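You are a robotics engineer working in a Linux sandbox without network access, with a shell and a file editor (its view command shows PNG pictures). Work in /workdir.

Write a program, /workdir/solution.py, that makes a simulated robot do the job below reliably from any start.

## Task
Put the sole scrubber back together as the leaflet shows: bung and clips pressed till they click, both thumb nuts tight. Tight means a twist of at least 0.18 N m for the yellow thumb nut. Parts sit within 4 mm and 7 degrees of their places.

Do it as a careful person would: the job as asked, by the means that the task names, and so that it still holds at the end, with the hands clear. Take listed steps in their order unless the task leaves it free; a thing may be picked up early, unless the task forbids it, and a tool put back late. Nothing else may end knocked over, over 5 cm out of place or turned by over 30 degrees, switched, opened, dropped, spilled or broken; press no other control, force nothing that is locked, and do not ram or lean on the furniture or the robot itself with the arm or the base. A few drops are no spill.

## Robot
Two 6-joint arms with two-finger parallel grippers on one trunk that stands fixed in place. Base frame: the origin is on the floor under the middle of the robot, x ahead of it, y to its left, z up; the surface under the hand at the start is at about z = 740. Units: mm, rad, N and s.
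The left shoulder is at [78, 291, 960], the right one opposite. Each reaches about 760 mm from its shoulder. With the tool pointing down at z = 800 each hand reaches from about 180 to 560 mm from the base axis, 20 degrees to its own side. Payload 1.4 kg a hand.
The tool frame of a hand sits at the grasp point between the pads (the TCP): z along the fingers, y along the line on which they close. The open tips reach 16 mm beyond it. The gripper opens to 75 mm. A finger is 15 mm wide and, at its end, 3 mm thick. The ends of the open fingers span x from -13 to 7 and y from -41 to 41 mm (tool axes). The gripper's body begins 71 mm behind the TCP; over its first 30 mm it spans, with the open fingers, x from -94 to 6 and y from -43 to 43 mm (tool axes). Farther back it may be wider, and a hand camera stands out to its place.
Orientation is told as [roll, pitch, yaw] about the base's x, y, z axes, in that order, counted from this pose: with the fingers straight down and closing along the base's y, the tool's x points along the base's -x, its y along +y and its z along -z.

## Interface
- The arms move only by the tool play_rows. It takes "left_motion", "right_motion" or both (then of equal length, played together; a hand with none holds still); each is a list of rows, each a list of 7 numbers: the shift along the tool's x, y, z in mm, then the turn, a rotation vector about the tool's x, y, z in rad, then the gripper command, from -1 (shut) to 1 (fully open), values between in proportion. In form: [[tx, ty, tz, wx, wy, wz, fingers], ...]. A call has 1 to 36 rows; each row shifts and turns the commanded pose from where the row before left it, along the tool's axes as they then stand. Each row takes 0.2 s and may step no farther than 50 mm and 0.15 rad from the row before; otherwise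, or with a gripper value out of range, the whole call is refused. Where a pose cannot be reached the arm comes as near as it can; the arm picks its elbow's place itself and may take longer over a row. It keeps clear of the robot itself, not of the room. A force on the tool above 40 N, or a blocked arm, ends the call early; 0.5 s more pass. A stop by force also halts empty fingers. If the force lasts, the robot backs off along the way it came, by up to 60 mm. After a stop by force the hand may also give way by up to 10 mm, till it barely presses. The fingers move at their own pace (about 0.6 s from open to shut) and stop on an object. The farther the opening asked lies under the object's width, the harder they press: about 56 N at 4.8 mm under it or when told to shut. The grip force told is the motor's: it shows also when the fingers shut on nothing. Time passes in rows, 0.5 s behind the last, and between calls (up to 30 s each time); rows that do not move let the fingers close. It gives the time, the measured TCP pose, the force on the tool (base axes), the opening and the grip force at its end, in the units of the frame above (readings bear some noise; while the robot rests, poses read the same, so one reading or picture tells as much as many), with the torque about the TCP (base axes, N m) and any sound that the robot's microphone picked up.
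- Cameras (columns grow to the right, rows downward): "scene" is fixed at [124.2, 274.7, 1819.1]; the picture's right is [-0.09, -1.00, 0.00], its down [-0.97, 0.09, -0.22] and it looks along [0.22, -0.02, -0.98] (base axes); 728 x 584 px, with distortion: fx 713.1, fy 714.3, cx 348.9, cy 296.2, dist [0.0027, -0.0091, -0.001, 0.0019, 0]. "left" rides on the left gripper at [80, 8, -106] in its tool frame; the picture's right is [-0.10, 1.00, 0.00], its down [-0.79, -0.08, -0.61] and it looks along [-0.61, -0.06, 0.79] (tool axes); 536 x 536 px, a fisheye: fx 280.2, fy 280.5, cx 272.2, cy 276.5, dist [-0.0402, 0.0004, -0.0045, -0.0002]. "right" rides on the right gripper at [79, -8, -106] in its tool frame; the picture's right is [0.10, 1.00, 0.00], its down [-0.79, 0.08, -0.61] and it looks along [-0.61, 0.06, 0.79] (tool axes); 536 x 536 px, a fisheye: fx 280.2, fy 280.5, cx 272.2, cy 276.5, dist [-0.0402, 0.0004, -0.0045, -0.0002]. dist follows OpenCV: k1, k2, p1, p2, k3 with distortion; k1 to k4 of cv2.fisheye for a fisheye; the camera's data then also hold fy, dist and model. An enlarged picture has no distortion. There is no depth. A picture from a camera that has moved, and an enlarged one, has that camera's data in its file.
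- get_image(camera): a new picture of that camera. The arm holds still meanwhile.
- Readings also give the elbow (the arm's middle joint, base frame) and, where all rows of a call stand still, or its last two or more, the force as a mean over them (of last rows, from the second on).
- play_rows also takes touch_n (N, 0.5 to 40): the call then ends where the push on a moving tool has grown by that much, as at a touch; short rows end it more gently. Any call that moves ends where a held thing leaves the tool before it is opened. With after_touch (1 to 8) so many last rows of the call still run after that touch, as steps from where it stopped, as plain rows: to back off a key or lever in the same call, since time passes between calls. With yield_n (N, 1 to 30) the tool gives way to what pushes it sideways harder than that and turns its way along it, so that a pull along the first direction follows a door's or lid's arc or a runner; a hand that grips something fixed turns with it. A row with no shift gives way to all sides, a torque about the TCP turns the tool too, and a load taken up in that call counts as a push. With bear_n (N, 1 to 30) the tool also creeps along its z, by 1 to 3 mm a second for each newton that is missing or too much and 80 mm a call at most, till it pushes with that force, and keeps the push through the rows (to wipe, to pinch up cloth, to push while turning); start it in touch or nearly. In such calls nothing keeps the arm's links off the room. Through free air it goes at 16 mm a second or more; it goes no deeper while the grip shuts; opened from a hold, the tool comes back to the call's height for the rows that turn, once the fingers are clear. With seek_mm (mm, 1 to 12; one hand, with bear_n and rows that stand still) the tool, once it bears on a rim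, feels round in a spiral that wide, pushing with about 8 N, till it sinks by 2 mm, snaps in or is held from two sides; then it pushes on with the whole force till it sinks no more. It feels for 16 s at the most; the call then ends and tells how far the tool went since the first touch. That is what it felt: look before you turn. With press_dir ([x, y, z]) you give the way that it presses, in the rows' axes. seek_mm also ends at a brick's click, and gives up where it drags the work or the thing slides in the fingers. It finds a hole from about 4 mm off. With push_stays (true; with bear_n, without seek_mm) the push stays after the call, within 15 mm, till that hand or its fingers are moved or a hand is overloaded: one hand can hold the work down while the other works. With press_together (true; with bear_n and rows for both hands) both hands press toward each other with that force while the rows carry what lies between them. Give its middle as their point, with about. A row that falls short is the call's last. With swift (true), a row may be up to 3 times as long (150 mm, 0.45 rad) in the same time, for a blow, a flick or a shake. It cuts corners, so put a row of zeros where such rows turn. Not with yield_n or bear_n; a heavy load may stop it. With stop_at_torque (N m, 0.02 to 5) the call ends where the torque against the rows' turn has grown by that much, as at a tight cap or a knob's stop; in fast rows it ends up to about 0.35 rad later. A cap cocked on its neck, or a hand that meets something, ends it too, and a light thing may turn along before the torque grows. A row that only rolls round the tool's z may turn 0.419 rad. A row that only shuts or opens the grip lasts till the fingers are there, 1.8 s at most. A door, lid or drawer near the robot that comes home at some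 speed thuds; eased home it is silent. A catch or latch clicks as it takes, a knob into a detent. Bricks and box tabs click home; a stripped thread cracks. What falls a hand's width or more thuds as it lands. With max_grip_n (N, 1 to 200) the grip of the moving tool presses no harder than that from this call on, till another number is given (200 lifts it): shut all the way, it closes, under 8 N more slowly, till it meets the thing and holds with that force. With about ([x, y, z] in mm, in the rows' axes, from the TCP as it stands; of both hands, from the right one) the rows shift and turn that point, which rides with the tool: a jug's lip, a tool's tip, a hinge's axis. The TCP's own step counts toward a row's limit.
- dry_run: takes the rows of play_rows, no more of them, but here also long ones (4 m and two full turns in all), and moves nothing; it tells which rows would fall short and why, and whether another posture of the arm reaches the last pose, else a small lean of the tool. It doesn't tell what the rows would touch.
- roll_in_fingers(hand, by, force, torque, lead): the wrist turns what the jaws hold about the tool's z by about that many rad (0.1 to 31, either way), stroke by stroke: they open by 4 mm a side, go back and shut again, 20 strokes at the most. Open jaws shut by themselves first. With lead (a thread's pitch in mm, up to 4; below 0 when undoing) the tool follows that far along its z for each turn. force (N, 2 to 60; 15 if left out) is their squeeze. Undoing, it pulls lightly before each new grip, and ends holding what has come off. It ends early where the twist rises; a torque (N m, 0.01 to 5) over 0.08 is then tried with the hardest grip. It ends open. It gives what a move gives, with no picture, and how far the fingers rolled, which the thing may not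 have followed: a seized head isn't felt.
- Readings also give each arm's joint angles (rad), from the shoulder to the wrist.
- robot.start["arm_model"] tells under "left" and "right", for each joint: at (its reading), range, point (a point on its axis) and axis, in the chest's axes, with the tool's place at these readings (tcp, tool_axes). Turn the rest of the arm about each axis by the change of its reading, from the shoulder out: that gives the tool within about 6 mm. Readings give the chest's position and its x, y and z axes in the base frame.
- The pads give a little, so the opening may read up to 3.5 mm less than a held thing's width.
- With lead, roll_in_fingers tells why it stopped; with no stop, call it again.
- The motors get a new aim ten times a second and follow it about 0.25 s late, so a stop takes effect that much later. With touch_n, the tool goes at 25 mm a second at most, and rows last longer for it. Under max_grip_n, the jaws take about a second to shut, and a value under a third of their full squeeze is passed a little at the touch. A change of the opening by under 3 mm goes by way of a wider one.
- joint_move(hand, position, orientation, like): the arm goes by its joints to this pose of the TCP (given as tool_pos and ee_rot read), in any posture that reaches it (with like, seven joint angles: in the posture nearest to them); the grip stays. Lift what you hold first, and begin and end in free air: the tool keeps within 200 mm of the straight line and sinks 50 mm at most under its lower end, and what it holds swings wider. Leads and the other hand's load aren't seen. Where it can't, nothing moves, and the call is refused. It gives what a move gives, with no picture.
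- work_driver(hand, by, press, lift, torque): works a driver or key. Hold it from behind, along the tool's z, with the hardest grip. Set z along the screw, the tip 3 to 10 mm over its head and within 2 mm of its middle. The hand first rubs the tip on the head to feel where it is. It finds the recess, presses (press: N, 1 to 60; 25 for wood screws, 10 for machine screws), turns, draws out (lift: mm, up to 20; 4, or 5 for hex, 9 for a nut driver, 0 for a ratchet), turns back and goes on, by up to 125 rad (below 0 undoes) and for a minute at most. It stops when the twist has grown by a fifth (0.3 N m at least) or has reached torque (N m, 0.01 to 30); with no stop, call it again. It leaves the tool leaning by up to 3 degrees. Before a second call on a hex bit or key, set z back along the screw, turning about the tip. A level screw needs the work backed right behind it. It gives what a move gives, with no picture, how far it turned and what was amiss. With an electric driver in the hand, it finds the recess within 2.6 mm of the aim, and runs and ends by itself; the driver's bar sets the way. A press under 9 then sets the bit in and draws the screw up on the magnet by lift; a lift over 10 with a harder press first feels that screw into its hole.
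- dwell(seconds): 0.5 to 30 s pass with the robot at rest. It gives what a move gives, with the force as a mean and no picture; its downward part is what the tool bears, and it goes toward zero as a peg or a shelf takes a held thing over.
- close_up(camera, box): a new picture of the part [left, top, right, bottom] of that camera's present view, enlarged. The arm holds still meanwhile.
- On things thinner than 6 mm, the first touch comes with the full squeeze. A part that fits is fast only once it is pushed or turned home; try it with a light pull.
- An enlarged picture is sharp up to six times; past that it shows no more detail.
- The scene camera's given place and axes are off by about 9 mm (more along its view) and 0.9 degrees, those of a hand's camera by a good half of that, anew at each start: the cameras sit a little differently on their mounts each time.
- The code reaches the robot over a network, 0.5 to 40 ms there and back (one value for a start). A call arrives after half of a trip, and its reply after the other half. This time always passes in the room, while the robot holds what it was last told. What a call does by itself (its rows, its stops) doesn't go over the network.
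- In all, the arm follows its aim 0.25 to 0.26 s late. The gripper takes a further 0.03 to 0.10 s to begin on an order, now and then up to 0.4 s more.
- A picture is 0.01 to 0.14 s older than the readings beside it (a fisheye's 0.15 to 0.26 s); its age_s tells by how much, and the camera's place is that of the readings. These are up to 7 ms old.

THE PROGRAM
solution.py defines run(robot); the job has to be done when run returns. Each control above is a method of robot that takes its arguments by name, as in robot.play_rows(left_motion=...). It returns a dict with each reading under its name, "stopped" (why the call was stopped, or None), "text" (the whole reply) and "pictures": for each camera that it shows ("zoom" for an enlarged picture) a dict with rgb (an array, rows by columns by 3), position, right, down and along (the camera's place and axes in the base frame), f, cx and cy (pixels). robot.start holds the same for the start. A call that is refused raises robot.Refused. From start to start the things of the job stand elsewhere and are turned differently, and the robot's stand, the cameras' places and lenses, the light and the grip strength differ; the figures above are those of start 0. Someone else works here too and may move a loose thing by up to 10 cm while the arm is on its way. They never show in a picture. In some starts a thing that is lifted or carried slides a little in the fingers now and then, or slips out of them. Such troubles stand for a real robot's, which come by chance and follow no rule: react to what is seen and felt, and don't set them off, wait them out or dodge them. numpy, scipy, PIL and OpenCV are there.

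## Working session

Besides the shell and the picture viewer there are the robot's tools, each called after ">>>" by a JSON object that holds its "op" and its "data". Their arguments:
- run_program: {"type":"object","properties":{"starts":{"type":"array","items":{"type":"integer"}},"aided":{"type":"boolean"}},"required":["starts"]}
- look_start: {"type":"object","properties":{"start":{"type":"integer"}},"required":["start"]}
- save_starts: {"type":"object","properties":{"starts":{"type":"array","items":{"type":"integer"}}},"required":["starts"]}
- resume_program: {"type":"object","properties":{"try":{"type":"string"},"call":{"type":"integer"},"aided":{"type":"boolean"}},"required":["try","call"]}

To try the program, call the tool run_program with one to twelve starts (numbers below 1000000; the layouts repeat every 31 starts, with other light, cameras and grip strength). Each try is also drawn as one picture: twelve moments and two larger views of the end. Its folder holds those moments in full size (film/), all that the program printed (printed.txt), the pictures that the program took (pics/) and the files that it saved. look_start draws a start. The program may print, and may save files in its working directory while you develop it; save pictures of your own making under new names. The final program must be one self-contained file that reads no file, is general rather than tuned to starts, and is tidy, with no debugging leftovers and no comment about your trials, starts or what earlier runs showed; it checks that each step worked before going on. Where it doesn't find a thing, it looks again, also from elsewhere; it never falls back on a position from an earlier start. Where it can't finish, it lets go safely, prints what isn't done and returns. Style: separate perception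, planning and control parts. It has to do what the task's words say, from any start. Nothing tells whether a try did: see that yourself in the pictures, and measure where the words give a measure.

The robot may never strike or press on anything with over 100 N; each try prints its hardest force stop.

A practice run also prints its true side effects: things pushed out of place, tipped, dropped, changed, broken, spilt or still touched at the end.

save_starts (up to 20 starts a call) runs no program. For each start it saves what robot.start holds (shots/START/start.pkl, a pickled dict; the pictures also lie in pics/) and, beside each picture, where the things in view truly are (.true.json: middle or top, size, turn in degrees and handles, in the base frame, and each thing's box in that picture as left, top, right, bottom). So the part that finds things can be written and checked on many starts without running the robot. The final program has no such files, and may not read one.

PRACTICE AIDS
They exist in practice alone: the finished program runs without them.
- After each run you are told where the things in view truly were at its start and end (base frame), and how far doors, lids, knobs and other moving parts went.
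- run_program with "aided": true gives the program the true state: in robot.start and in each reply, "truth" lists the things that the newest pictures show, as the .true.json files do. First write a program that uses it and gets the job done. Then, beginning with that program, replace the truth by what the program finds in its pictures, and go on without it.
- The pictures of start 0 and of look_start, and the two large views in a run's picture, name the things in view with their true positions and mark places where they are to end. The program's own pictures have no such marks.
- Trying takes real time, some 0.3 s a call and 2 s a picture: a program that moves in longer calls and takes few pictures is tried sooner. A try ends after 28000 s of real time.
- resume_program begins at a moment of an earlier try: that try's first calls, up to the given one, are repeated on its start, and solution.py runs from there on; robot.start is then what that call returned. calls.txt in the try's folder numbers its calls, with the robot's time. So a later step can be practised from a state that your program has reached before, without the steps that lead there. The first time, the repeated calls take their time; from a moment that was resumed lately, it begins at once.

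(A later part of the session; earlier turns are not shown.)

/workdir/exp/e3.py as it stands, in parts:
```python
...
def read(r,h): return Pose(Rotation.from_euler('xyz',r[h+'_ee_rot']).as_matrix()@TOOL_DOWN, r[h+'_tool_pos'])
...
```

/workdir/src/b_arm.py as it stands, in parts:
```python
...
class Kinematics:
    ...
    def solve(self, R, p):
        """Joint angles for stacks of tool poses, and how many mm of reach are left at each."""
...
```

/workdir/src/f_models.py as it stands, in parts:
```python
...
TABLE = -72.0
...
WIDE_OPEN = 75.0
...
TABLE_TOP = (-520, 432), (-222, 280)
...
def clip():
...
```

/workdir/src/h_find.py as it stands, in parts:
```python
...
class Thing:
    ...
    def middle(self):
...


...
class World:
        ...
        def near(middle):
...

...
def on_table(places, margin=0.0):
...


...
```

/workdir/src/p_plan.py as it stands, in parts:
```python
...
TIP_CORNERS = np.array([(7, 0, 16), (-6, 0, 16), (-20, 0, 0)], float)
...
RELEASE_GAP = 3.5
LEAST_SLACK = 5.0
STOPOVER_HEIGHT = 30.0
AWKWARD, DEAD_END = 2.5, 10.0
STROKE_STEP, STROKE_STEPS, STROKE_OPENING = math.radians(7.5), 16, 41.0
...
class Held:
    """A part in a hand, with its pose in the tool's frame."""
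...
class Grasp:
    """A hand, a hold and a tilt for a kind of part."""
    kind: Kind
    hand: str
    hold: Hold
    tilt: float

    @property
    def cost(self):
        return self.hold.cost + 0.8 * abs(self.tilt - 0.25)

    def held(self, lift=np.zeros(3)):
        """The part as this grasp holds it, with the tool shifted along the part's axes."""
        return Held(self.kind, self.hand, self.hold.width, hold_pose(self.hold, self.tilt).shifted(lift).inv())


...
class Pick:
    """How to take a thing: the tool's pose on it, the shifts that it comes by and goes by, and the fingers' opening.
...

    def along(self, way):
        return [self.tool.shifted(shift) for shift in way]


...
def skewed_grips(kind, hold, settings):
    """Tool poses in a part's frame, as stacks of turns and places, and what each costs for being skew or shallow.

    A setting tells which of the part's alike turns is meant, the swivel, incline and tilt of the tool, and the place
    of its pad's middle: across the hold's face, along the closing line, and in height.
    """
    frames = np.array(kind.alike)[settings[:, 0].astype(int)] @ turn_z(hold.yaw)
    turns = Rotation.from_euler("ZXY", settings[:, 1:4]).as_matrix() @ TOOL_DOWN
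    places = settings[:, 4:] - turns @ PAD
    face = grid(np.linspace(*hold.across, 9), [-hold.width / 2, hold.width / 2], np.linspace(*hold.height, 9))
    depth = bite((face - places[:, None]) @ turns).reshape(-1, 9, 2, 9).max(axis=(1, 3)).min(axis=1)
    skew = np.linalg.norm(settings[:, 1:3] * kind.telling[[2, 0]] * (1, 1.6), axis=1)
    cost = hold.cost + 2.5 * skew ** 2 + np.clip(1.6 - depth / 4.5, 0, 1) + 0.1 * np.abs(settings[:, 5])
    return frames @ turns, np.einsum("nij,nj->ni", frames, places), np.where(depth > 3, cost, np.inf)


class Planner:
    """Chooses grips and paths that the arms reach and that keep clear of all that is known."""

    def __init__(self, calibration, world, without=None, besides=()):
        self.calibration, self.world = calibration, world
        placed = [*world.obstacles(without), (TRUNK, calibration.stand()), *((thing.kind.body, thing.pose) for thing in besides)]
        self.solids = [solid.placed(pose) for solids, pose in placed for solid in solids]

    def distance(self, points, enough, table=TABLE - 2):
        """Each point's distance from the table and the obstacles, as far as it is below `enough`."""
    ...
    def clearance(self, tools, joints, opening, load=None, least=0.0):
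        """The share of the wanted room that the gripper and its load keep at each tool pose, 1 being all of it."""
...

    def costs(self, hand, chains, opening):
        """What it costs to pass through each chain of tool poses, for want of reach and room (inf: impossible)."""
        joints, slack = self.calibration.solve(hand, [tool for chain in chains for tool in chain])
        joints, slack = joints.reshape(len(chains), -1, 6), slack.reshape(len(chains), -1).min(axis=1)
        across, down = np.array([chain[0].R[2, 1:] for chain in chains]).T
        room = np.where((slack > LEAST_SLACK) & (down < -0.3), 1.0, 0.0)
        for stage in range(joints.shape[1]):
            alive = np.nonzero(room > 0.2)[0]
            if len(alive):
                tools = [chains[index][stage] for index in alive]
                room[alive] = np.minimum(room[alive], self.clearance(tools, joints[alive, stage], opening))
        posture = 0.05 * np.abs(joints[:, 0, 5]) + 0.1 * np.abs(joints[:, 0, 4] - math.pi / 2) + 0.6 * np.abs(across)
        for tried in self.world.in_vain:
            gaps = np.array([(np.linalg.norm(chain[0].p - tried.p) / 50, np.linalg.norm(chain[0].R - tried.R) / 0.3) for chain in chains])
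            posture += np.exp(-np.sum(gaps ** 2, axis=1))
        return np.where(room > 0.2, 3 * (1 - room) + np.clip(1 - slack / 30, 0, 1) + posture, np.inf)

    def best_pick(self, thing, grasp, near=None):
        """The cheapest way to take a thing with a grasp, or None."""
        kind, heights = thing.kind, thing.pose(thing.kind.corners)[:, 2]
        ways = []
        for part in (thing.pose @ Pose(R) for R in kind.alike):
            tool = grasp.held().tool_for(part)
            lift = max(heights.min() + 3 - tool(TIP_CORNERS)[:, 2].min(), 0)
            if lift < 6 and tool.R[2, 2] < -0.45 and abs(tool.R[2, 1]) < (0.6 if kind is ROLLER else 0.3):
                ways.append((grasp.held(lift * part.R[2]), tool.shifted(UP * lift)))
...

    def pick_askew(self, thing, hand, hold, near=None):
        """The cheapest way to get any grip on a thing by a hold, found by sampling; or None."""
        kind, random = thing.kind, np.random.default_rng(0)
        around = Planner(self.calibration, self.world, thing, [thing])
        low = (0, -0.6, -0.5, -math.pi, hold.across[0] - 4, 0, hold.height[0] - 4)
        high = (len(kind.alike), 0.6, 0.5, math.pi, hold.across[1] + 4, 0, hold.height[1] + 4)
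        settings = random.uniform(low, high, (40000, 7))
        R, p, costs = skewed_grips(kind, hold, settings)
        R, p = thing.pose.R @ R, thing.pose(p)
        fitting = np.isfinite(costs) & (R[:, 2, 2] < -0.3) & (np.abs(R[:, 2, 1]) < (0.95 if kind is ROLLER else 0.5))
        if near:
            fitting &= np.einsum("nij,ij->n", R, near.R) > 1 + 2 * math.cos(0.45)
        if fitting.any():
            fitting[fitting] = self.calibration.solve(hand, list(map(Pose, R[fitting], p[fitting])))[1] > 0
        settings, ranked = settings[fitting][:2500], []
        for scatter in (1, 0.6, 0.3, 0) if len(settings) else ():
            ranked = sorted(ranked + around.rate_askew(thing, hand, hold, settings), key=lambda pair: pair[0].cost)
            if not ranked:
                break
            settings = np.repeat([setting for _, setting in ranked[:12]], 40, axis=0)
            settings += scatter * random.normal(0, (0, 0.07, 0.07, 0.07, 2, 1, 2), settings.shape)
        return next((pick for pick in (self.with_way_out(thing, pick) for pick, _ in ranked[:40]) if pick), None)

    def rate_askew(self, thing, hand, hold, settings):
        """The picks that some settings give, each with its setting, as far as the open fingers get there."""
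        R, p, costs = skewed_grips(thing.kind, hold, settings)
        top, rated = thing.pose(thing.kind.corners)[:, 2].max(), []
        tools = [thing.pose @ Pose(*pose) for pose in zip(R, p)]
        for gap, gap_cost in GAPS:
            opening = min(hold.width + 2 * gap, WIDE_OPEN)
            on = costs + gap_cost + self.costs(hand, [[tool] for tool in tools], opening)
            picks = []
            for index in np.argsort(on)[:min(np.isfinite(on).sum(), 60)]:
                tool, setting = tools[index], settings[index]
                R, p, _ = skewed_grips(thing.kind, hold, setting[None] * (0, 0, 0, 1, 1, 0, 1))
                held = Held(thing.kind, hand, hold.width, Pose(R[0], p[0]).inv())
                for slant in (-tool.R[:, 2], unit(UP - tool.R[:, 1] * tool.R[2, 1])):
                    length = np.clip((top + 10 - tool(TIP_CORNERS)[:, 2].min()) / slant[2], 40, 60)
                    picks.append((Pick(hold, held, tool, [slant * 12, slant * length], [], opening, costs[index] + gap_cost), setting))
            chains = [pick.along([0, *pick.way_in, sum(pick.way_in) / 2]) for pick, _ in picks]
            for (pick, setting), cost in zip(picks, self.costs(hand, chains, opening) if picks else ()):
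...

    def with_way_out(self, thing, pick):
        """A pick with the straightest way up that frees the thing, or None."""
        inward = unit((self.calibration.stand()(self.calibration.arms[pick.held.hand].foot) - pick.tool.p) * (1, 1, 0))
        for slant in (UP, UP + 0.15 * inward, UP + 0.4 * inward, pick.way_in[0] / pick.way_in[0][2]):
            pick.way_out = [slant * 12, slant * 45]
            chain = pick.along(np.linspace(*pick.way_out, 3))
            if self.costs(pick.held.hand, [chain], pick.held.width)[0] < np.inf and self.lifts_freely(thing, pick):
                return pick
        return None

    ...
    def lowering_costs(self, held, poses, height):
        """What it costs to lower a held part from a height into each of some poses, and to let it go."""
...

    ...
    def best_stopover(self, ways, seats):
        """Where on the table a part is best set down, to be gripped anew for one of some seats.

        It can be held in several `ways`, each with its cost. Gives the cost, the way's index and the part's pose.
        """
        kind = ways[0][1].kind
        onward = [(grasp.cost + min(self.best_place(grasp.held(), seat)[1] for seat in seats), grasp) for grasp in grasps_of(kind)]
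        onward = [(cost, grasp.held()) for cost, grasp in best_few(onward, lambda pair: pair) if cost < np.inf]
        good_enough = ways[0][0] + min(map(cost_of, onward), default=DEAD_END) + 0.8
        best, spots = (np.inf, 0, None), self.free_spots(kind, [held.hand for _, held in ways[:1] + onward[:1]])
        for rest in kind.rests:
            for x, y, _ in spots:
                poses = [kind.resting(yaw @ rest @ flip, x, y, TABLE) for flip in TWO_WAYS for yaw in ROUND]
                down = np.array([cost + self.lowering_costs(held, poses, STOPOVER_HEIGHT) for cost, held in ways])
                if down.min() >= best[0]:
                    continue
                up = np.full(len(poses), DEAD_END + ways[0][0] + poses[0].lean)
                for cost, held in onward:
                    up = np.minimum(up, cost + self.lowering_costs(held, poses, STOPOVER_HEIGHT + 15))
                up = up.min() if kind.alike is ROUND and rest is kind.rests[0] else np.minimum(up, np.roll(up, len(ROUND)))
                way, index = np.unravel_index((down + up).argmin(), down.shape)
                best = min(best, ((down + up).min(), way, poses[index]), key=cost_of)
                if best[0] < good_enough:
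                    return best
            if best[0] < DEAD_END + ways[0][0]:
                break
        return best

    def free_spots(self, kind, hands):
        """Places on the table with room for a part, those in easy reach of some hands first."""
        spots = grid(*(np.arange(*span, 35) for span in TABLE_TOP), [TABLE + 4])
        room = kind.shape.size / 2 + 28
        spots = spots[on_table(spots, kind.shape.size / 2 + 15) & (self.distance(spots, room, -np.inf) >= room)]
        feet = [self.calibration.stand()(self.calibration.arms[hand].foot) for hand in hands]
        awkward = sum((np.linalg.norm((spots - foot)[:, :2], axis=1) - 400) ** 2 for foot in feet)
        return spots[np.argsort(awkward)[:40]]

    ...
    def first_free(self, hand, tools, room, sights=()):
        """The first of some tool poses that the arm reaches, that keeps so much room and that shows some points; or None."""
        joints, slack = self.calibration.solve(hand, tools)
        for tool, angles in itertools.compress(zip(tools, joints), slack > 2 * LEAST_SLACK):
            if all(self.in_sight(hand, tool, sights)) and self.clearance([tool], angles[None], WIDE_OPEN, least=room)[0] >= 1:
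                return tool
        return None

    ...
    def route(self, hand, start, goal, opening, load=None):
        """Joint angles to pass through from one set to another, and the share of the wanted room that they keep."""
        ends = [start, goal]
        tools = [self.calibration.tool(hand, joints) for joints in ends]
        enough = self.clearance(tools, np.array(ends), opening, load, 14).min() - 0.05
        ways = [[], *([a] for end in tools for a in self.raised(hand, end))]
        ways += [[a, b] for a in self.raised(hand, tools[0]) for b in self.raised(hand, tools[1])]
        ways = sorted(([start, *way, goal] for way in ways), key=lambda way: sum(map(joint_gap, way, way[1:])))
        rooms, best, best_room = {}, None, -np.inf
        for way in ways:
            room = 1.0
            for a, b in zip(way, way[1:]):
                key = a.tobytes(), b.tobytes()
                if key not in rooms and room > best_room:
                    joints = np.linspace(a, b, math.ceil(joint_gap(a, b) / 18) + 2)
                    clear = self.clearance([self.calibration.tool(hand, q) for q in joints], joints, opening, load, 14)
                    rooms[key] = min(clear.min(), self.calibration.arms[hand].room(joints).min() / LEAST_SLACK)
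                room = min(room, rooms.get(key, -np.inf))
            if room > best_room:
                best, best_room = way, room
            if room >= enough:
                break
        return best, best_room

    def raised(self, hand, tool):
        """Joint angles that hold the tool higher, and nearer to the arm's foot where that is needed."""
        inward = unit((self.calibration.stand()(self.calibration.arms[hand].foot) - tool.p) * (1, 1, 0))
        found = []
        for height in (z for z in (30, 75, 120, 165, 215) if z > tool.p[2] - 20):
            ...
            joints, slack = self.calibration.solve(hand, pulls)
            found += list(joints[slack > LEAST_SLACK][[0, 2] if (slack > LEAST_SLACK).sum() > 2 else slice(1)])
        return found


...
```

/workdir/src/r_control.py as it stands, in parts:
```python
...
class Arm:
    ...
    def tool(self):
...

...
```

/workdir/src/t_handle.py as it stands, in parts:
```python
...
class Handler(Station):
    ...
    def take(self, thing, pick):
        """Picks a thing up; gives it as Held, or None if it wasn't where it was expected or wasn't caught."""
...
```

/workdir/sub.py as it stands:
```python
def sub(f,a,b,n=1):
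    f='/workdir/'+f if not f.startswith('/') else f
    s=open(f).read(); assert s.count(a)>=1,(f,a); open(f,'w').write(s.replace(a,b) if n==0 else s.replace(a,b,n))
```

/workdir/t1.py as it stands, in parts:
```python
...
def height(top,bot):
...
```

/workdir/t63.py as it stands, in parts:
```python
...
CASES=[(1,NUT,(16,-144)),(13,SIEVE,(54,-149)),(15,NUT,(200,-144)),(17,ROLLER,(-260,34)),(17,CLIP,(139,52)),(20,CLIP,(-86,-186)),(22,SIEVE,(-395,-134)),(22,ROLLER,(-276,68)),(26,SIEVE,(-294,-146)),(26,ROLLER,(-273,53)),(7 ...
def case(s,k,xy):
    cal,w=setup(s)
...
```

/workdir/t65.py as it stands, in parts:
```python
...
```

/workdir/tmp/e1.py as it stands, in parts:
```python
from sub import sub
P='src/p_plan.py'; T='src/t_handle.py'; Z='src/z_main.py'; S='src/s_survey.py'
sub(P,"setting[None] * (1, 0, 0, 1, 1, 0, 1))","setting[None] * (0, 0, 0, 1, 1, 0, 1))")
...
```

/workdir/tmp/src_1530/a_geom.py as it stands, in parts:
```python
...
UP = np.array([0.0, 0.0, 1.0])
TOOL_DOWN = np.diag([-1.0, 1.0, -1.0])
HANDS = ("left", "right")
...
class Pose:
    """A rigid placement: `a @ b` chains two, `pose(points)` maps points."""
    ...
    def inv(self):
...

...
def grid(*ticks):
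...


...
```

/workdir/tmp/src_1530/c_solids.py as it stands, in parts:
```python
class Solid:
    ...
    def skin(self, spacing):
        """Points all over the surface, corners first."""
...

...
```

```bash
cd /workdir && cat src/g_calib.py | sed -n 1,133p; grep -n "^def \|^class \|    def " src/a_geom.py src/c_solids.py src/e_track.py | cut -c1-150
```

```text
# =============================================================================
# Perception: where the hands and cameras truly are
# =============================================================================


def read_pose(reply, hand):
    return Pose(Rotation.from_euler("xyz", reply[hand + "_ee_rot"]).as_matrix() @ TOOL_DOWN, reply[hand + "_tool_pos"])


@dataclass
class Capture:
    """A hand camera's picture with the arm's joints and opening at that moment."""
    hand: str
    joints: np.ndarray
    opening: float
    picture: dict
    white: np.ndarray


def wrist_sag(joints):
    """How far the wrist's joints give under the gripper's weight."""
    sag = np.zeros_like(joints)
    sag[..., 3] = 0.0165 * np.sin(joints[..., 1:4].sum(axis=-1))
    sag[..., 4] = 0.0107 * np.cos(joints[..., 4])
    return sag


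class Calibration:
    """A Kalman filter for the scrubber's place (x, y, z, yaw) and for each arm's joint, foot and camera errors."""

    JOINT_ERRORS = {"left": slice(4, 10), "right": slice(18, 24)}
    FOOT_ERRORS = {"left": slice(10, 12), "right": slice(24, 26)}
    CAMERA_ERRORS = {"left": slice(12, 18), "right": slice(26, 32)}
    CAMERA_SPREAD = spread_of(0.009, 7.0)
    STEPS = np.eye(32) * 1e-4

    def __init__(self, start):
        self.arms = {hand: Kinematics(start, hand) for hand in HANDS}
        self.mounts = {hand: read_pose(start, hand).inv() @ View(start["pictures"][hand]).pose for hand in HANDS}
        self.state = np.zeros(32)
        self.state[2] = TABLE_HEIGHT - TABLE
        self.covariance = np.diag(np.square([50, 50, 4, 0.1] + ([0.03] * 6 + [0.014] * 2 + [0] * 6) * 2))
        for hand in HANDS:
            self.covariance[self.CAMERA_ERRORS[hand], self.CAMERA_ERRORS[hand]] = self.CAMERA_SPREAD

    def stand(self, hand=None, state=None):
        """The robot's base frame in the work frame, as it leans for one of the arms."""
        state = self.state if state is None else state
        lean = Pose().turned((*state[self.FOOT_ERRORS[hand]], 0), self.arms[hand].foot) if hand else Pose()
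        return upright(*state[:4]).inv() @ lean

    def tool(self, hand, joints, state=None):
        errors = (self.state if state is None else state)[self.JOINT_ERRORS[hand]] + wrist_sag(joints)
        return self.stand(hand, state) @ self.arms[hand].tool_at(joints + errors)

    def camera(self, hand, joints, state=None):
        error = (self.state if state is None else state)[self.CAMERA_ERRORS[hand]]
        return self.tool(hand, joints, state) @ Pose().nudged(error).inv() @ self.mounts[hand]

    def solve(self, hand, tools):
        """The joint readings that truly give these tool poses, and the slack in mm that is left at each."""
        stand, arm = self.stand(hand).inv(), self.arms[hand]
        joints, reach = arm.solve(stand.R @ np.array([tool.R for tool in tools]), stand([tool.p for tool in tools]))
        joints = joints - self.state[self.JOINT_ERRORS[hand]]
        joints = joints - wrist_sag(joints)
        return joints, np.minimum(reach, arm.room(joints))

    def shot(self, capture):
        view = View(capture.picture)
        view.pose = self.camera(capture.hand, capture.joints)
        return Shot(view, capture.white, [(gripper_solids(capture.opening), self.tool(capture.hand, capture.joints)),
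                                          (TRUNK, self.stand())])

    def moved(self, hand, travel):
        """The joints' errors change a little with the way that they travel."""
        errors = self.JOINT_ERRORS[hand]
        self.covariance[errors, errors] += np.diag(np.minimum(travel / 0.5, 1) * 0.0035 ** 2)

    def set_camera(self, hand, fingers):
        """Takes the camera's error from a fit of the fingers in the tool's frame."""
        errors = self.CAMERA_ERRORS[hand]
        self.state[errors] = fingers.pose.twist
        self.covariance[errors, errors] = fingers.covariance + spread_of(0.002, 0.5)

    def set_scrubber(self, pose):
        """Moves the work frame to a first guess of the scrubber's pose."""
        placed = self.stand().inv() @ pose
        self.state[[0, 1, 3]] = *placed.p[:2], placed.yaw

    def observe(self, capture, scrubber):
        """Learns from a fit of the scrubber in a capture's shot, unless it disagrees with all that is known."""
        in_camera = self.camera(capture.hand, capture.joints).inv() @ scrubber.pose

        def misfit(state):
            return (self.camera(capture.hand, capture.joints, state) @ in_camera).twist

        noise, state = scrubber.covariance + spread_of(0.0012, 0.2), self.state
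        for _ in range(3):
            error = misfit(state)
            slopes = np.stack([(misfit(state + step) - error) / 1e-4 for step in self.STEPS], 1)
            error += slopes @ (self.state - state)
            doubt = np.linalg.inv(slopes @ self.covariance @ slopes.T + noise)
            gain = self.covariance @ slopes.T @ doubt
            state = self.state - gain @ error
        self.last = misfit(self.state), error @ doubt @ error  #DEV
        if error @ doubt @ error > 80:
            return False
        self.state, self.covariance = state, self.covariance - gain @ slopes @ self.covariance
        self.covariance = (self.covariance + self.covariance.T) / 2
        return True

    def doubt(self, capture):
        """By how many rad the scrubber may lie off its expected place in a capture."""
        camera = self.camera(capture.hand, capture.joints)
        slopes = np.stack([(camera @ self.camera(capture.hand, capture.joints, self.state + step).inv()).twist / 1e-4
                           for step in self.STEPS], 1)
        spread = np.diag(slopes @ self.covariance @ slopes.T)
        return math.sqrt(spread[:3].sum() / 4 + spread[3:].sum() / (camera.p @ camera.p))


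def fit_fingers(calibration, captures):
    """Fits the open fingers in the tool's frame, on what stays dark through several captures."""
    view = View(captures[0].picture)
    view.pose = calibration.mounts[captures[0].hand]
    light = np.max([capture.picture["rgb"] / capture.white for capture in captures], axis=0)
    view.rgb = np.clip(light * 200, 0, 255).astype(np.uint8)
    shot = Shot(view, np.full(3, 200, np.float32))
    fingers = Shape(DARK, finger_solids(WIDE_OPEN) + palm_solids(WIDE_OPEN)[:3])
    shifts = grid(both_ways(9, 1.5), both_ways(9, 1.5), both_ways(18, 2)) @ view.pose.R.T
    start, _ = search([shot], fingers, [Pose()], shifts, 1500)
    return fit_shape(shot, fingers, Pose(), Calibration.CAMERA_SPREAD, (8, 6, 4, 3, 3), start)
src/a_geom.py:25:def vec(*values):
src/a_geom.py:29:def unit(v):
src/a_geom.py:33:def wrap(angle, period=2 * math.pi):
src/a_geom.py:37:def turn(rotvec):
src/a_geom.py:41:def turn_z(angle):
src/a_geom.py:46:def rotvec_of(R):
src/a_geom.py:50:class Pose:
src/a_geom.py:53:    def __init__(self, R=None, p=None):
src/a_geom.py:57:    def __matmul__(self, other):
src/a_geom.py:60:    def __call__(self, points):
src/a_geom.py:63:    def inv(self):
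src/a_geom.py:66:    def shifted(self, step):
src/a_geom.py:69:    def turned(self, rotvec, about=None):
src/a_geom.py:75:    def toward(self, other, share):
src/a_geom.py:79:    def gap(self, other):
src/a_geom.py:84:    def yaw(self):
src/a_geom.py:88:    def lean(self):
src/a_geom.py:92:    def twist(self):
src/a_geom.py:95:    def nudged(self, twist):
src/a_geom.py:99:def upright(x, y, z, yaw=0.0):
src/a_geom.py:103:def tool_pose(position, yaw, tilt=0.0):
src/a_geom.py:108:def grid(*ticks):
src/a_geom.py:112:def both_ways(reach, step):
src/a_geom.py:116:class View:
src/a_geom.py:119:    def __init__(self, picture):
src/a_geom.py:129:    def pixels_of(self, local):
src/a_geom.py:149:    def rays_of(self, pixels):
src/a_geom.py:165:    def project(self, points):
src/a_geom.py:168:    def on_level(self, pixels, z):
src/a_geom.py:173:    def inside(self, pixels, margin=2.0):
src/c_solids.py:3:class Solid:
src/c_solids.py:9:    def __init__(self, corners, top=math.nan, side=math.nan, fuzz=0.0):
src/c_solids.py:23:    def placed(self, pose):
src/c_solids.py:26:    def skin(self, spacing):
src/c_solids.py:34:    def depth(self, points):
src/c_solids.py:38:    def hit(self, eye, rays, swell=0.0):
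src/c_solids.py:52:    def outline(self, eye, spacing):
src/c_solids.py:65:def block(x, y, z, *shades):
src/c_solids.py:69:def rounded(x, y, z, radius, *shades):
src/c_solids.py:74:def ring_points(radius, z, centre=(0.0, 0.0), count=24):
src/c_solids.py:80:def drum(radius, z, *shades, centre=(0.0, 0.0), top_radius=None):
src/c_solids.py:84:def shaft(radius, x, *shades):
src/c_solids.py:88:def cast(solids, eye, rays, swell=0.0):
src/e_track.py:8:def white_of(rgb):
src/e_track.py:16:def sample(image, pixels):
src/e_track.py:22:class Shot:
src/e_track.py:27:    def __init__(self, view, white, screens=()):
src/e_track.py:32:    def eye(self):
src/e_track.py:35:    def behind(self, screens):
src/e_track.py:41:    def image(self, colour, blur=0.0, evened=False):
src/e_track.py:60:    def channels(self):
src/e_track.py:66:    def headings(self, colour):
src/e_track.py:77:    def scale(self, point):
src/e_track.py:82:    def reach(self, rays, swell):
src/e_track.py:88:    def hides(self, points, swell=1.5):
src/e_track.py:91:    def look_up(self, image, points):
src/e_track.py:104:    def flattened(self, image, plane, half, step):
src/e_track.py:112:class Matches:
src/e_track.py:115:    def __init__(self, view, points, found, normals, weights, expected, ragged=False):
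src/e_track.py:119:    def misfit(self, pose, swell=0.0):
src/e_track.py:124:class Shape:
src/e_track.py:130:    def __init__(self, colour, solids, glossy=False, edge_colour=None):
src/e_track.py:137:    def stain(self, shot):
src/e_track.py:141:    def probes(self, eye, count):
src/e_track.py:151:    def nearby(self, shot, poses, reach):
src/e_track.py:168:    def edges(self, shot, pose):
src/e_track.py:194:    def match(self, shot, pose, radius):
src/e_track.py:207:class Dots(Shape):
src/e_track.py:210:    def __init__(self, colour, solids, dots, radius):
src/e_track.py:216:    def stain(self, shot):
src/e_track.py:220:    def nearby(self, shot, poses, reach):
src/e_track.py:224:    def match(self, shot, pose, radius):
src/e_track.py:241:    def search(self, shot, plane, half, yaws, step):
src/e_track.py:261:def nearest_steps(images, pixels, tangents, normals, radius, either_way):
src/e_track.py:278:class Fit:
src/e_track.py:286:def spread_of(angles, lengths, axes=np.eye(3)):
src/e_track.py:292:def fit_shape(shot, shape, guess, spread, radii, start=None):
src/e_track.py:298:    def misfit(change):
src/e_track.py:318:def likeness(shot, shape, points, shade):
src/e_track.py:329:def score_of(found):
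src/e_track.py:333:def search(shots, shape, poses, shifts, count=300):
src/e_track.py:346:def level_shifts(reach, step):
src/e_track.py:350:def search_round_eye(shot, shape, guess, reach):
```

```bash
cd /workdir && cp -r src tmp/src_1840 && PYTHONPATH=. python3 - <<'EOF'
from sub import sub
f='src/p_plan.py'
s=open(f).read()
a=s.index('    def costs(self, hand, chains, opening):'); b=s.index('    def best_pick(')
s=s[:a]+'''    def costs(self, hand, chains, opening, graded=False):
        """What it costs to pass through each chain of tool poses, for want of reach and room.

        A chain that is impossible costs inf or, if `graded`, IMPOSSIBLE and the more the farther it is off.
        """
        joints, slack = self.calibration.solve(hand, [tool for chain in chains for tool in chain])
        joints, slack = joints.reshape(len(chains), -1, 6), slack.reshape(len(chains), -1).min(axis=1)
        across, down = np.array([chain[0].R[2, 1:] for chain in chains]).T
        room = np.where(((slack > LEAST_SLACK) | graded) & (down < -0.3), 1.0, -9.0)
        for stage in range(joints.shape[1]):
            alive = np.nonzero(room > (-3 if graded else LEAST_ROOM))[0]
            if len(alive):
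                tools = [chains[index][stage] for index in alive]
                room[alive] = np.minimum(room[alive], self.clearance(tools, joints[alive, stage], opening))
        costs = 3 * (1 - room) + np.maximum(1 - slack / 30, 0) + 2 * np.maximum(1 - slack / 7, 0)
        costs += 0.05 * np.abs(joints[:, 0, 5]) + 0.1 * np.abs(joints[:, 0, 4] - math.pi / 2) + 0.6 * np.abs(across)
        for tried in self.world.in_vain:
            gaps = np.array([(np.linalg.norm(chain[0].p - tried.p) / 50, np.linalg.norm(chain[0].R - tried.R) / 0.3) for chain in chains])
            costs += np.exp(-np.sum(gaps ** 2, axis=1))
        return costs + np.where((room > LEAST_ROOM) & (slack > LEAST_SLACK), 0, IMPOSSIBLE if graded else np.inf)

'''+s[b:]
a=s.index('    def pick_askew('); b=s.index('    def with_way_out(')
s=s[:a]+'''    def pick_askew(self, thing, hand, hold, near=None):
        """The cheapest way to get any grip on a thing by a hold, or None."""
        kind, top = thing.kind, thing.pose(thing.kind.corners)[:, 2].max()
        around = Planner(self.calibration, self.world, thing, [thing])
        openings = sorted({min(hold.width + 2 * gap, WIDE_OPEN) for gap in (3.5, 6, 10, 18)})

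        def pick_of(tool, setting):
            slant = tool.R @ (math.sin(setting[8]), 0, -math.cos(setting[8]))
            length = np.clip((top + 10 - tool(TIP_CORNERS)[:, 2].min()) / max(slant[2], 0.1), 40, 60)
            return Pick(hold, None, tool, [slant * 12, slant * length], [], openings[int(setting[7])], 0.0)

        def rate(settings):
            R, p, costs = skewed_grips(kind, hold, settings)
            R, p = thing.pose.R @ R, thing.pose(p)
            costs += 4 / (np.take(openings, settings[:, 7].astype(int)) - hold.width - 2 * np.abs(settings[:, 5])).clip(1, 20)
            costs += 3 * np.linalg.norm(R - near.R, axis=(1, 2)) if near else 0
            costs[(R[:, 2, 2] > -0.3) | (np.abs(R[:, 2, 1]) > (0.95 if kind is ROLLER else 0.5))] = np.inf
            return around.thinned_costs(hand, R, p, costs, lambda index: pick_of(Pose(R[index], p[index]), settings[index]))

        bounds = [(0, len(kind.alike) - 0.01, 0), (-0.6, 0.6, 0.07), (-0.5, 0.5, 0.07), (-math.pi, math.pi, 0.07),
                  (hold.across[0] - 8, hold.across[1] + 8, 2), (-6, 6, 1.5), (hold.height[0] - 4, hold.height[1] + 8, 2),
                  (0, len(openings) - 0.01, 0.4), (-0.9, 0.9, 0.15)]
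        for setting, cost in evolved(rate, bounds):
            (R,), (p,), _ = skewed_grips(kind, hold, setting[None])
            pick = pick_of(thing.pose @ Pose(R, p), setting)
            (R,), (p,), _ = skewed_grips(kind, hold, setting[None, :7] * (0, 0, 0, 1, 1, 0, 1))
            pick.held, pick.cost = Held(kind, hand, hold.width, Pose(R, p).inv()), cost
            if self.with_way_out(thing, pick):
                return pick
        return None

    def thinned_costs(self, hand, R, p, costs, move_of):
        """Adds the graded costs of the ways to many tool poses; the less promising ones are dropped early, at inf."""
        alive = np.nonzero(np.isfinite(costs))[0]
        if len(alive):
            slack = self.calibration.solve(hand, list(map(Pose, R[alive], p[alive])))[1]
            alive = alive[np.argsort(np.maximum(4 - slack, 0), kind="stable")[:min((slack > -25).sum(), 2000)]]
        moves, total = {index: move_of(index) for index in alive}, costs
        for chain_of, count in ((lambda move: [move.tool], 2000), (lambda move: move.chain, 200)):
            alive, total = alive[np.argsort(total[alive])[:count]], np.full(len(costs), np.inf)
            for opening in {moves[index].opening for index in alive}:
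                group = [index for index in alive if moves[index].opening == opening]
                total[group] = costs[group] + self.costs(hand, [chain_of(moves[index]) for index in group], opening, True)
        return total

'''+s[b:]
s=s.replace('''    def along(self, way):
''','''    @property
    def chain(self):
        return self.along([0, *self.way_in, sum(self.way_in) / 2])

    def along(self, way):
''')
s=s.replace('places = settings[:, 4:] -','places = settings[:, 4:7] -').replace("+ 0.1 * np.abs(settings[:, 5])","+ 0.03 * np.abs(settings[:, 5])")
s=s.replace('LEAST_SLACK = 5.0','LEAST_SLACK, SAFE_SLACK, LEAST_ROOM = 1.5, 5.0, 0.2').replace('AWKWARD, DEAD_END = 2.5, 10.0','AWKWARD, DEAD_END, IMPOSSIBLE = 2.5, 10.0, 20.0')
s=s.replace('slack > 2 * LEAST_SLACK','slack > 2 * SAFE_SLACK').replace('.min() / LEAST_SLACK','.min() / SAFE_SLACK').replace('joints[slack > LEAST_SLACK][[0, 2] if (slack > LEAST_SLACK)','joints[slack > SAFE_SLACK][[0, 2] if (slack > SAFE_SLACK)')
s=s.replace('''class Planner:
''','''def evolved(rate, bounds):
    """The possible settings that were bred for low cost, each with its cost. A bound is lowest, highest and scatter."""
    (low, high, scatter), random = np.transpose(bounds), np.random.default_rng(0)
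    settings, kept, costs = random.uniform(low, high, (40000, len(low))), np.empty((0, len(low))), np.empty(0)
    for share in (1.5, 1, 1, 0.7, 0.5, 0.3, 0):
        kept, costs = np.vstack([kept, settings]), np.append(costs, rate(settings))
        best = np.argsort(costs)[:40]
        kept, costs = kept[best], costs[best]
        if costs[0] > IMPOSSIBLE + 15 * share:
            break
        settings = np.repeat(kept[:15], 30, axis=0)
        settings = np.clip(settings + share * random.normal(0, scatter, settings.shape), low, high)
    return [(setting, cost) for setting, cost in zip(kept, costs) if cost < IMPOSSIBLE]


class Planner:
''')
s=s.replace('''                down = np.array([cost + self.lowering_costs(held, poses, STOPOVER_HEIGHT) for cost, held in ways])
''','''                down = np.array([cost + self.lowering_costs(held, poses, STOPOVER_HEIGHT) for cost, held in ways])
                down += self.crowding(kind, poses)
''')
a=s.index('    def free_spots('); b=s.index('        feet = [')
s=s[:a]+'''    def crowding(self, kind, poses):
        """What it costs that a part in each of some poses comes near to other things or to the table's edge."""
        skins = np.array([pose(kind.skin[::3]) for pose in poses])
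        room = self.distance(skins, 20, -np.inf).min(axis=1)
        return np.where((room > 6) & on_table(skins).all(axis=1), 1 - room / 20, np.inf)

    def free_spots(self, kind, hands):
        """Places on the table with room for a part, those in easy reach of some hands first."""
        spots = grid(*(np.arange(*span, 30) for span in TABLE_TOP), [TABLE + 4])
        room = max(np.median(kind.shape.high - kind.shape.low) / 2 + 10, 42)
        spots = spots[on_table(spots, room - 5) & (self.distance(spots, room, -np.inf) >= room)]
'''+s[b:]
open(f,'w').write(s)
EOF
(python3 t65.py 0 > tmp/a.txt 2>&1 & python3 t65.py 1 > tmp/b.txt 2>&1; wait); sort -n tmp/a.txt tmp/b.txt | sed 's/np.float64//g;s/np.int64//g' | cut -c1-150
```

```text
1 thumb nut  picks 0 [] askew [(5.4)] spots 40 stop ((5.369538515383083), (0)) 11
1 thumb nut empty picks 0 [] askew [] spots 40 stop  8
7 side brush  picks 0 [] askew [(2.9)] spots 40 stop ((3.1646035116544193), (0)) 10
7 side brush empty picks 0 [] askew [(1.2)] spots 40 stop ((1.3939268200587527), (0)) 9
11 axle clip  picks 0 [] askew [(4.3)] spots 40 stop ((4.436489211621914), (0)) 17
11 axle clip empty picks 0 [] askew [(3.0)] spots 40 stop ((3.181322033837456), (0)) 14
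13 sieve  picks 0 [] askew [(3.8), (2.2)] spots 40 stop ((2.6744961850001534), (0)) 10
15 thumb nut  picks 0 [] askew [] spots 40 stop  10
15 thumb nut empty picks 0 [] askew [] spots 40 stop  8
17 axle clip  picks 0 [] askew [(2.7)] spots 40 stop ((3.3725558451372857), (0)) 16
17 axle clip empty picks 0 [] askew [(2.7)] spots 40 stop ((3.3725558451372857), (0)) 14
17 roller brush  picks 0 [] askew [(2.5), (1.2)] spots 40 stop ((2.7465940649316054), (1)) 19
20 axle clip  picks 0 [] askew [(2.0), (3.5)] spots 40 stop ((2.164186284837031), (0)) 15
20 axle clip empty picks 0 [] askew [(2.0), (3.6)] spots 40 stop ((2.090788146608027), (0)) 13
22 roller brush  picks 0 [] askew [(1.7)] spots 40 stop (inf, 0) 17
22 sieve  picks 0 [] askew [(0.9)] spots 40 stop ((1.4478756548600265), (0)) 6
25 thumb nut  picks 0 [] askew [] spots 40 stop  7
25 thumb nut empty picks 0 [] askew [] spots 40 stop  5
26 roller brush  picks 0 [] askew [(1.5)] spots 40 stop (inf, 0) 12
26 sieve  picks 3 [(0.8), (0.5), (2.6)] askew [(0.3), (0.9)] spots 40 stop ((0.9854855794380354), (0)) 10
```

```bash
cd /workdir && PYTHONPATH=. python3 - <<'EOF'
from sub import sub
sub('src/p_plan.py','''            pick.held, pick.cost = Held(kind, hand, hold.width, Pose(R, p).inv()), cost
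''','''            upward = Pose(min(kind.alike, key=lambda alike: round(alike[:, 2] @ R[:, 2], 2)))
            pick.held, pick.cost = Held(kind, hand, hold.width, Pose(R, p).inv() @ upward), cost
''')
EOF
cat > t66.py <<'EOF'
from t63 import *
import dev
def touch(cal,w,thing,hand,opening,side):
    P=Planner(cal,w,thing); top=thing.pose(thing.kind.corners)[:,2].max()
    def rate(st):
        R=Rotation.from_euler('ZXY',st[:,:3]).as_matrix()@TOOL_DOWN
        tips=np.array([(x,side*(opening/2+y),16) for x in (7,-6) for y in (0,2.5)]+[(-20,side*opening/2,0)])
        T=np.einsum('nij,kj->nki',R,tips); low=T[np.arange(len(T)),T[...,2].argmin(1)]
        p=np.c_[thing.middle[:2]+st[:,3:5],np.full(len(st),top)]-low
        c=np.where((np.linalg.norm(st[:,3:5],axis=1)<9)&(R[:,2,2]<-.3),0.,np.inf)
        return P.thinned_costs(hand,R,p,c,lambda i:Pick(None,None,Pose(R[i],p[i]),[UP*6,UP*12],[],opening,0))
    r=evolved(rate,[(-3.14,3.14,.1),(-.9,.9,.07),(-1.2,1.3,.07),(-9,9,2),(-9,9,2)])
    return (round(r[0][1],1),np.degrees(r[0][0][:3]).round()) if r else None
for s,k,xy in [CASES[i] for i in ((0,12),(2,))[int(sys.argv[1])]]:
    cal,w,thing=case(s,k,xy); print(s,k.name,[(t.kind.name,t.middle.round()) for t in w.loose])
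    for hand in HANDS:
        print(s,hand,'touch',[touch(cal,w,thing,hand,o,sd) for o,sd in ((0,1),(75,1),(75,-1))],flush=True)
    for name,change in (('no neighbours',lambda:setattr(w,'loose',[thing])),('and empty',lambda:setattr(w,'seated',[]))):
        change(); P=Planner(cal,w,thing)
        print(s,name,[p and round(p.cost,1) for p in (P.pick_askew(thing,hand,k.holds[0]) for hand in HANDS)],flush=True)
EOF
(python3 t66.py 0 > tmp/a.txt 2>&1 & python3 t66.py 1 > tmp/b.txt 2>&1; wait); cat tmp/a.txt tmp/b.txt | sed 's/np.float64//g;s/np.int64//g;s/array//g' | cut -c1-250
```

```text
1 thumb nut [('thumb nut', ([  16., -144.,  -64.])), ('thumb nut', ([ 161., -130.,  -64.])), ('soap bottle', ([288.,  84., -30.]))]
1 left touch [((2.3), ([  9., -10., -12.])), ((1.0), ([122., -26.,  -6.])), ((2.0), ([ 2., 20.,  0.]))]
1 right touch [((0.7), ([175.,   7.,  -5.])), ((1.0), ([135., -33.,   0.])), ((1.1), ([58., 25., -6.]))]
1 no neighbours [None, (5.4)]
1 and empty [None, None]
25 thumb nut [('thumb nut', ([  65., -158.,  -64.])), ('thumb nut', ([  2., 159., -64.])), ('soap bottle', ([204., -24., -30.]))]
25 left touch [None, ((4.5), ([167., -46., -24.])), ((2.0), ([ 16.,  39., -29.]))]
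25 right touch [None, ((2.2), ([150., -18., -57.])), ((3.9), ([ 60.,  52., -21.]))]
25 no neighbours [None, None]
25 and empty [None, None]
15 thumb nut [('thumb nut', ([217., 123., -64.])), ('thumb nut', ([ 200., -144.,  -64.])), ('soap bottle', ([184., -60., -30.]))]
15 left touch [None, ((2.9), ([141., -50.,  20.])), ((3.8), ([ 39.,  -0., -55.]))]
15 right touch [((3.7), ([144.,   6.,  -4.])), ((0.8), ([144.,  -6.,  -3.])), None]
15 no neighbours [None, (4.3)]
15 and empty [None, (4.3)]
```

```bash
cd /workdir && sed -n 1,96p src/c_solids.py && sed -n 20,110p src/e_track.py && sed -n 1,24p src/a_geom.py && sed -n 96,115p src/a_geom.py
```

```text
class Solid:
    """A convex body whose outline is ragged by `fuzz` mm.

    `top` and `side` tell how strongly its faces show the colour looked for (nan: unknown).
    """

    def __init__(self, corners, top=math.nan, side=math.nan, fuzz=0.0):
        self.corners = np.asarray(corners, float)
        self.top, self.side, self.fuzz = top, side, fuzz
        hull = ConvexHull(self.corners)
        self.planes = hull.equations[np.unique(hull.equations.round(4), axis=0, return_index=True)[1]]
        self.middle = (self.corners.min(0) + self.corners.max(0)) / 2
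        self.radius = np.linalg.norm(self.corners - self.middle, axis=1).max()
        face, slot = np.nonzero(hull.neighbors > np.arange(len(hull.neighbors))[:, None])
        sides = np.stack([hull.equations[face, :3], hull.equations[hull.neighbors[face, slot], :3]], 1)
        ends = np.stack([hull.simplices[face, (slot + 1) % 3], hull.simplices[face, (slot + 2) % 3]], 1)
        bent = np.sum(sides[:, 0] * sides[:, 1], axis=1) < 0.9999
        self.ends, self.sides = self.corners[ends[bent]], sides[bent]
        self.triangles = self.corners[hull.simplices]

    def placed(self, pose):
        return Solid(pose(self.corners), self.top, self.side, self.fuzz)

    def skin(self, spacing):
        """Points all over the surface, corners first."""
        count = math.ceil(4 * self.radius / spacing)
        shares = grid(range(count + 1), range(count + 1)) / count
        shares = np.column_stack([shares, 1 - shares.sum(axis=1)])
        points = np.vstack([self.corners, (shares[shares[:, 2] > -1e-9] @ self.triangles).reshape(-1, 3)])
        return points[np.unique(np.round(points / spacing), axis=0, return_index=True)[1]]

    def depth(self, points):
        """Roughly the distance of points from the body, below zero inside it."""
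        return (points @ self.planes[:, :3].T + self.planes[:, 3]).max(axis=-1)

    def hit(self, eye, rays, swell=0.0):
        """How far each ray goes before it enters the body (inf if never), and whether through the top."""
        reach, on_top = np.full(len(rays), np.inf), np.zeros(len(rays), bool)
        to_middle = self.middle - eye
        near = np.nonzero(to_middle @ to_middle - (rays @ to_middle) ** 2 < (self.radius + 2 * swell) ** 2)[0]
        slope = rays[near] @ self.planes[:, :3].T + 1e-12
        at = -(self.planes[:, :3] @ eye + self.planes[:, 3] - swell) / slope
        entries = np.where(slope < 0, at, -np.inf)
        first = entries.max(axis=1)
        struck = (first > 0) & (first <= np.where(slope > 0, at, np.inf).min(axis=1))
        reach[near[struck]] = first[struck]
        on_top[near] = self.planes[entries.argmax(axis=1), 2] > 0.6
        return reach, on_top

    def outline(self, eye, spacing):
        """Points, directions and lengths of the pieces of crease and silhouette that face the eye."""
        facing = np.einsum("ekj,ej->ek", self.sides, eye - self.ends[:, 0]) > 0
        crease = np.sum(self.sides[:, 0] * self.sides[:, 1], axis=1) < 0.85
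        ends = self.ends[(facing[:, 0] != facing[:, 1]) | (crease & facing[:, 0])]
        span = ends[:, 1] - ends[:, 0]
        length = np.linalg.norm(span, axis=1)
        counts = np.maximum(np.round(length / spacing).astype(int), 1)
        edge = np.repeat(np.arange(len(ends)), counts)
        share = (np.arange(len(edge)) - np.repeat(np.cumsum(counts) - counts, counts) + 0.5) / counts[edge]
        return ends[edge, 0] + share[:, None] * span[edge], unit(span[edge]), (length / counts)[edge]


def block(x, y, z, *shades):
    return Solid([(a, b, c) for a in x for b in y for c in z], *shades)


def rounded(x, y, z, radius, *shades):
    insets = radius * np.vstack([1 - np.eye(3), 0.29 + 0.71 * np.eye(3)])
    return Solid(np.vstack([block(*np.add((x, y, z), np.outer(inset, (1, -1)))).corners for inset in insets]), *shades)


def ring_points(radius, z, centre=(0.0, 0.0), count=24):
    angles = np.arange(count) * 2 * math.pi / count
    radius = radius * 2 / (1 + math.cos(math.pi / count))
    return np.stack([centre[0] + radius * np.cos(angles), centre[1] + radius * np.sin(angles), np.full(count, z)], 1)


def drum(radius, z, *shades, centre=(0.0, 0.0), top_radius=None):
    return Solid(np.vstack([ring_points(radius, z[0], centre), ring_points(top_radius or radius, z[1], centre)]), *shades)


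def shaft(radius, x, *shades):
    return Solid(np.vstack([ring_points(radius, x[0]), ring_points(radius, x[1])])[:, ::-1], *shades)


def cast(solids, eye, rays, swell=0.0):
    """Distance to the first solid along each ray, and that face's shade (0 where there is none)."""
    reach, shade = np.full(len(rays), np.inf), np.zeros(len(rays))
    for solid in solids:
        at, on_top = solid.hit(eye, rays, swell)
        nearer = at < reach
        reach[nearer] = at[nearer]
        shade[nearer] = np.where(on_top[nearer], solid.top, solid.side)
    return reach, shade


class Shot:
    """A placed view with the screens, as (solids, pose) pairs, that may hide things in it."""

    CELL = 4

    def __init__(self, view, white, screens=()):
        self.view, self.white, self.screens = view, white, list(screens)
        self.images, self.depth = {}, None

    @property
    def eye(self):
        return self.view.pose.p

    def behind(self, screens):
        """The same picture with further screens."""
        other = Shot(self.view, self.white, self.screens + list(screens))
        other.images = self.images
        return other

    def image(self, colour, blur=0.0, evened=False):
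        """How strongly each pixel shows a colour, 1 being its usual strength; `evened` makes shadows count less."""
        if "tones" not in self.images:
            hue, saturation, value = cv2.split(cv2.cvtColor(self.view.rgb / self.white, cv2.COLOR_RGB2HSV))
            self.images["tones"] = hue, saturation * value, (self.view.rgb / self.white).mean(axis=2)
        if (colour, blur, evened) not in self.images:
            hue, chroma, brightness = self.images["tones"]
            if blur:
                image = cv2.GaussianBlur(np.clip(self.image(colour), 0, 1), (0, 0), blur)
            elif evened:
                image = 1.7 * self.image(colour) / (self.image(colour) + 0.7)
            elif colour.hue is None:
                image = np.clip(1 - (brightness + colour.width * chroma) / colour.strength, 0, 1)
            else:
                apart = np.abs(hue - colour.hue)
                image = np.clip(3 - 2 * np.minimum(apart, 360 - apart) / colour.width, 0, 1) * chroma / colour.strength
            self.images[colour, blur, evened] = image.astype(np.float32)
        return self.images[colour, blur, evened]

    def channels(self):
        """Red, green and blue, evened so that steps in the shadow count as well."""
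        if "channels" not in self.images:
            self.images["channels"] = cv2.split(np.log(self.view.rgb / self.white + np.float32(0.35)))
        return self.images["channels"]

    def headings(self, colour):
        """At each pixel, the squared normal of the edge there as a complex number; small away from a colour's edges."""
        if ("headings", colour) not in self.images:
            slopes = np.array([[ndimage.gaussian_filter(channel, 1.2, order) for order in ((0, 1), (1, 0))]
                               for channel in self.channels()])
            slopes = slopes[:, 0] + 1j * slopes[:, 1]
            heading, energy = (ndimage.gaussian_filter(image.sum(axis=0), 1.2) for image in (slopes ** 2, np.abs(slopes) ** 2))
            beside = np.clip(ndimage.maximum_filter(self.image(colour, 1), 9) / 0.25, 0.2, 1)
            self.images["headings", colour] = beside * heading / (energy + 0.015 ** 2)
        return self.images["headings", colour]

    def scale(self, point):
        """Pixels per millimetre at a point."""
        pixels = self.view.project(point + np.vstack([np.zeros(3), self.view.pose.R.T[:2]]))
        return np.linalg.norm(pixels[1:] - pixels[0], axis=1).mean()

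    def reach(self, rays, swell):
        reach = np.full(len(rays), np.inf)
        for solids, pose in self.screens:
            reach = np.minimum(reach, cast(solids, pose.inv()(self.eye), rays @ pose.R, swell)[0])
        return reach

    def hides(self, points, swell=1.5):
        return self.reach(unit(points - self.eye), swell) < np.linalg.norm(points - self.eye, axis=1) - swell

    def look_up(self, image, points):
        """An image's values at many points, and which of them are in sight."""
        if self.depth is None:
            columns, rows = (np.arange(0, size, self.CELL) + self.CELL / 2 for size in self.view.size)
            rays = self.view.rays_of(grid(columns, rows)) @ self.view.pose.R.T
            self.depth = self.reach(rays, 1.0).reshape(len(columns), len(rows))
        local = self.view.pose.inv()(points)
        pixels = self.view.pixels_of(local)
        seen = self.view.inside(pixels) & (local[..., 2] > 0)
        column, row = np.moveaxis(np.round(pixels * seen[..., None]).astype(int), -1, 0)
        seen &= np.linalg.norm(local, axis=-1) < self.depth[column // self.CELL, row // self.CELL] + 8
        return image[row, column], seen

    def flattened(self, image, plane, half, step):
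        """An image laid onto the x-y plane of a pose, with where it is in sight and the points that it stands for."""
        ticks = both_ways(half, step)
        points = plane(grid(ticks, ticks, [0])).reshape(len(ticks), len(ticks), 3)
        values, seen = self.look_up(image, points)
        return values * seen, seen, points

import contextlib
import dataclasses
import functools
import itertools
import math
import re
from dataclasses import dataclass

import cv2
import numpy as np
from scipy import ndimage
from scipy.linalg import block_diag
from scipy.spatial import ConvexHull
from scipy.spatial.transform import Rotation

# =============================================================================
# Geometry
# =============================================================================

UP = np.array([0.0, 0.0, 1.0])
TOOL_DOWN = np.diag([-1.0, 1.0, -1.0])
HANDS = ("left", "right")


        return self @ Pose(turn(twist[:3]), twist[3:])


def upright(x, y, z, yaw=0.0):
    return Pose(turn_z(yaw), (x, y, z))


def tool_pose(position, yaw, tilt=0.0):
    """A tool that points down; a tilt above zero lowers its camera and points the fingers along the yaw."""
    return Pose(turn_z(yaw) @ turn((0, -tilt, 0)) @ TOOL_DOWN, position)


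def grid(*ticks):
    return np.stack(np.meshgrid(*ticks, indexing="ij"), -1).reshape(-1, len(ticks)).astype(float)


def both_ways(reach, step):
    return np.arange(-round(reach / step), round(reach / step) + 1) * step
```

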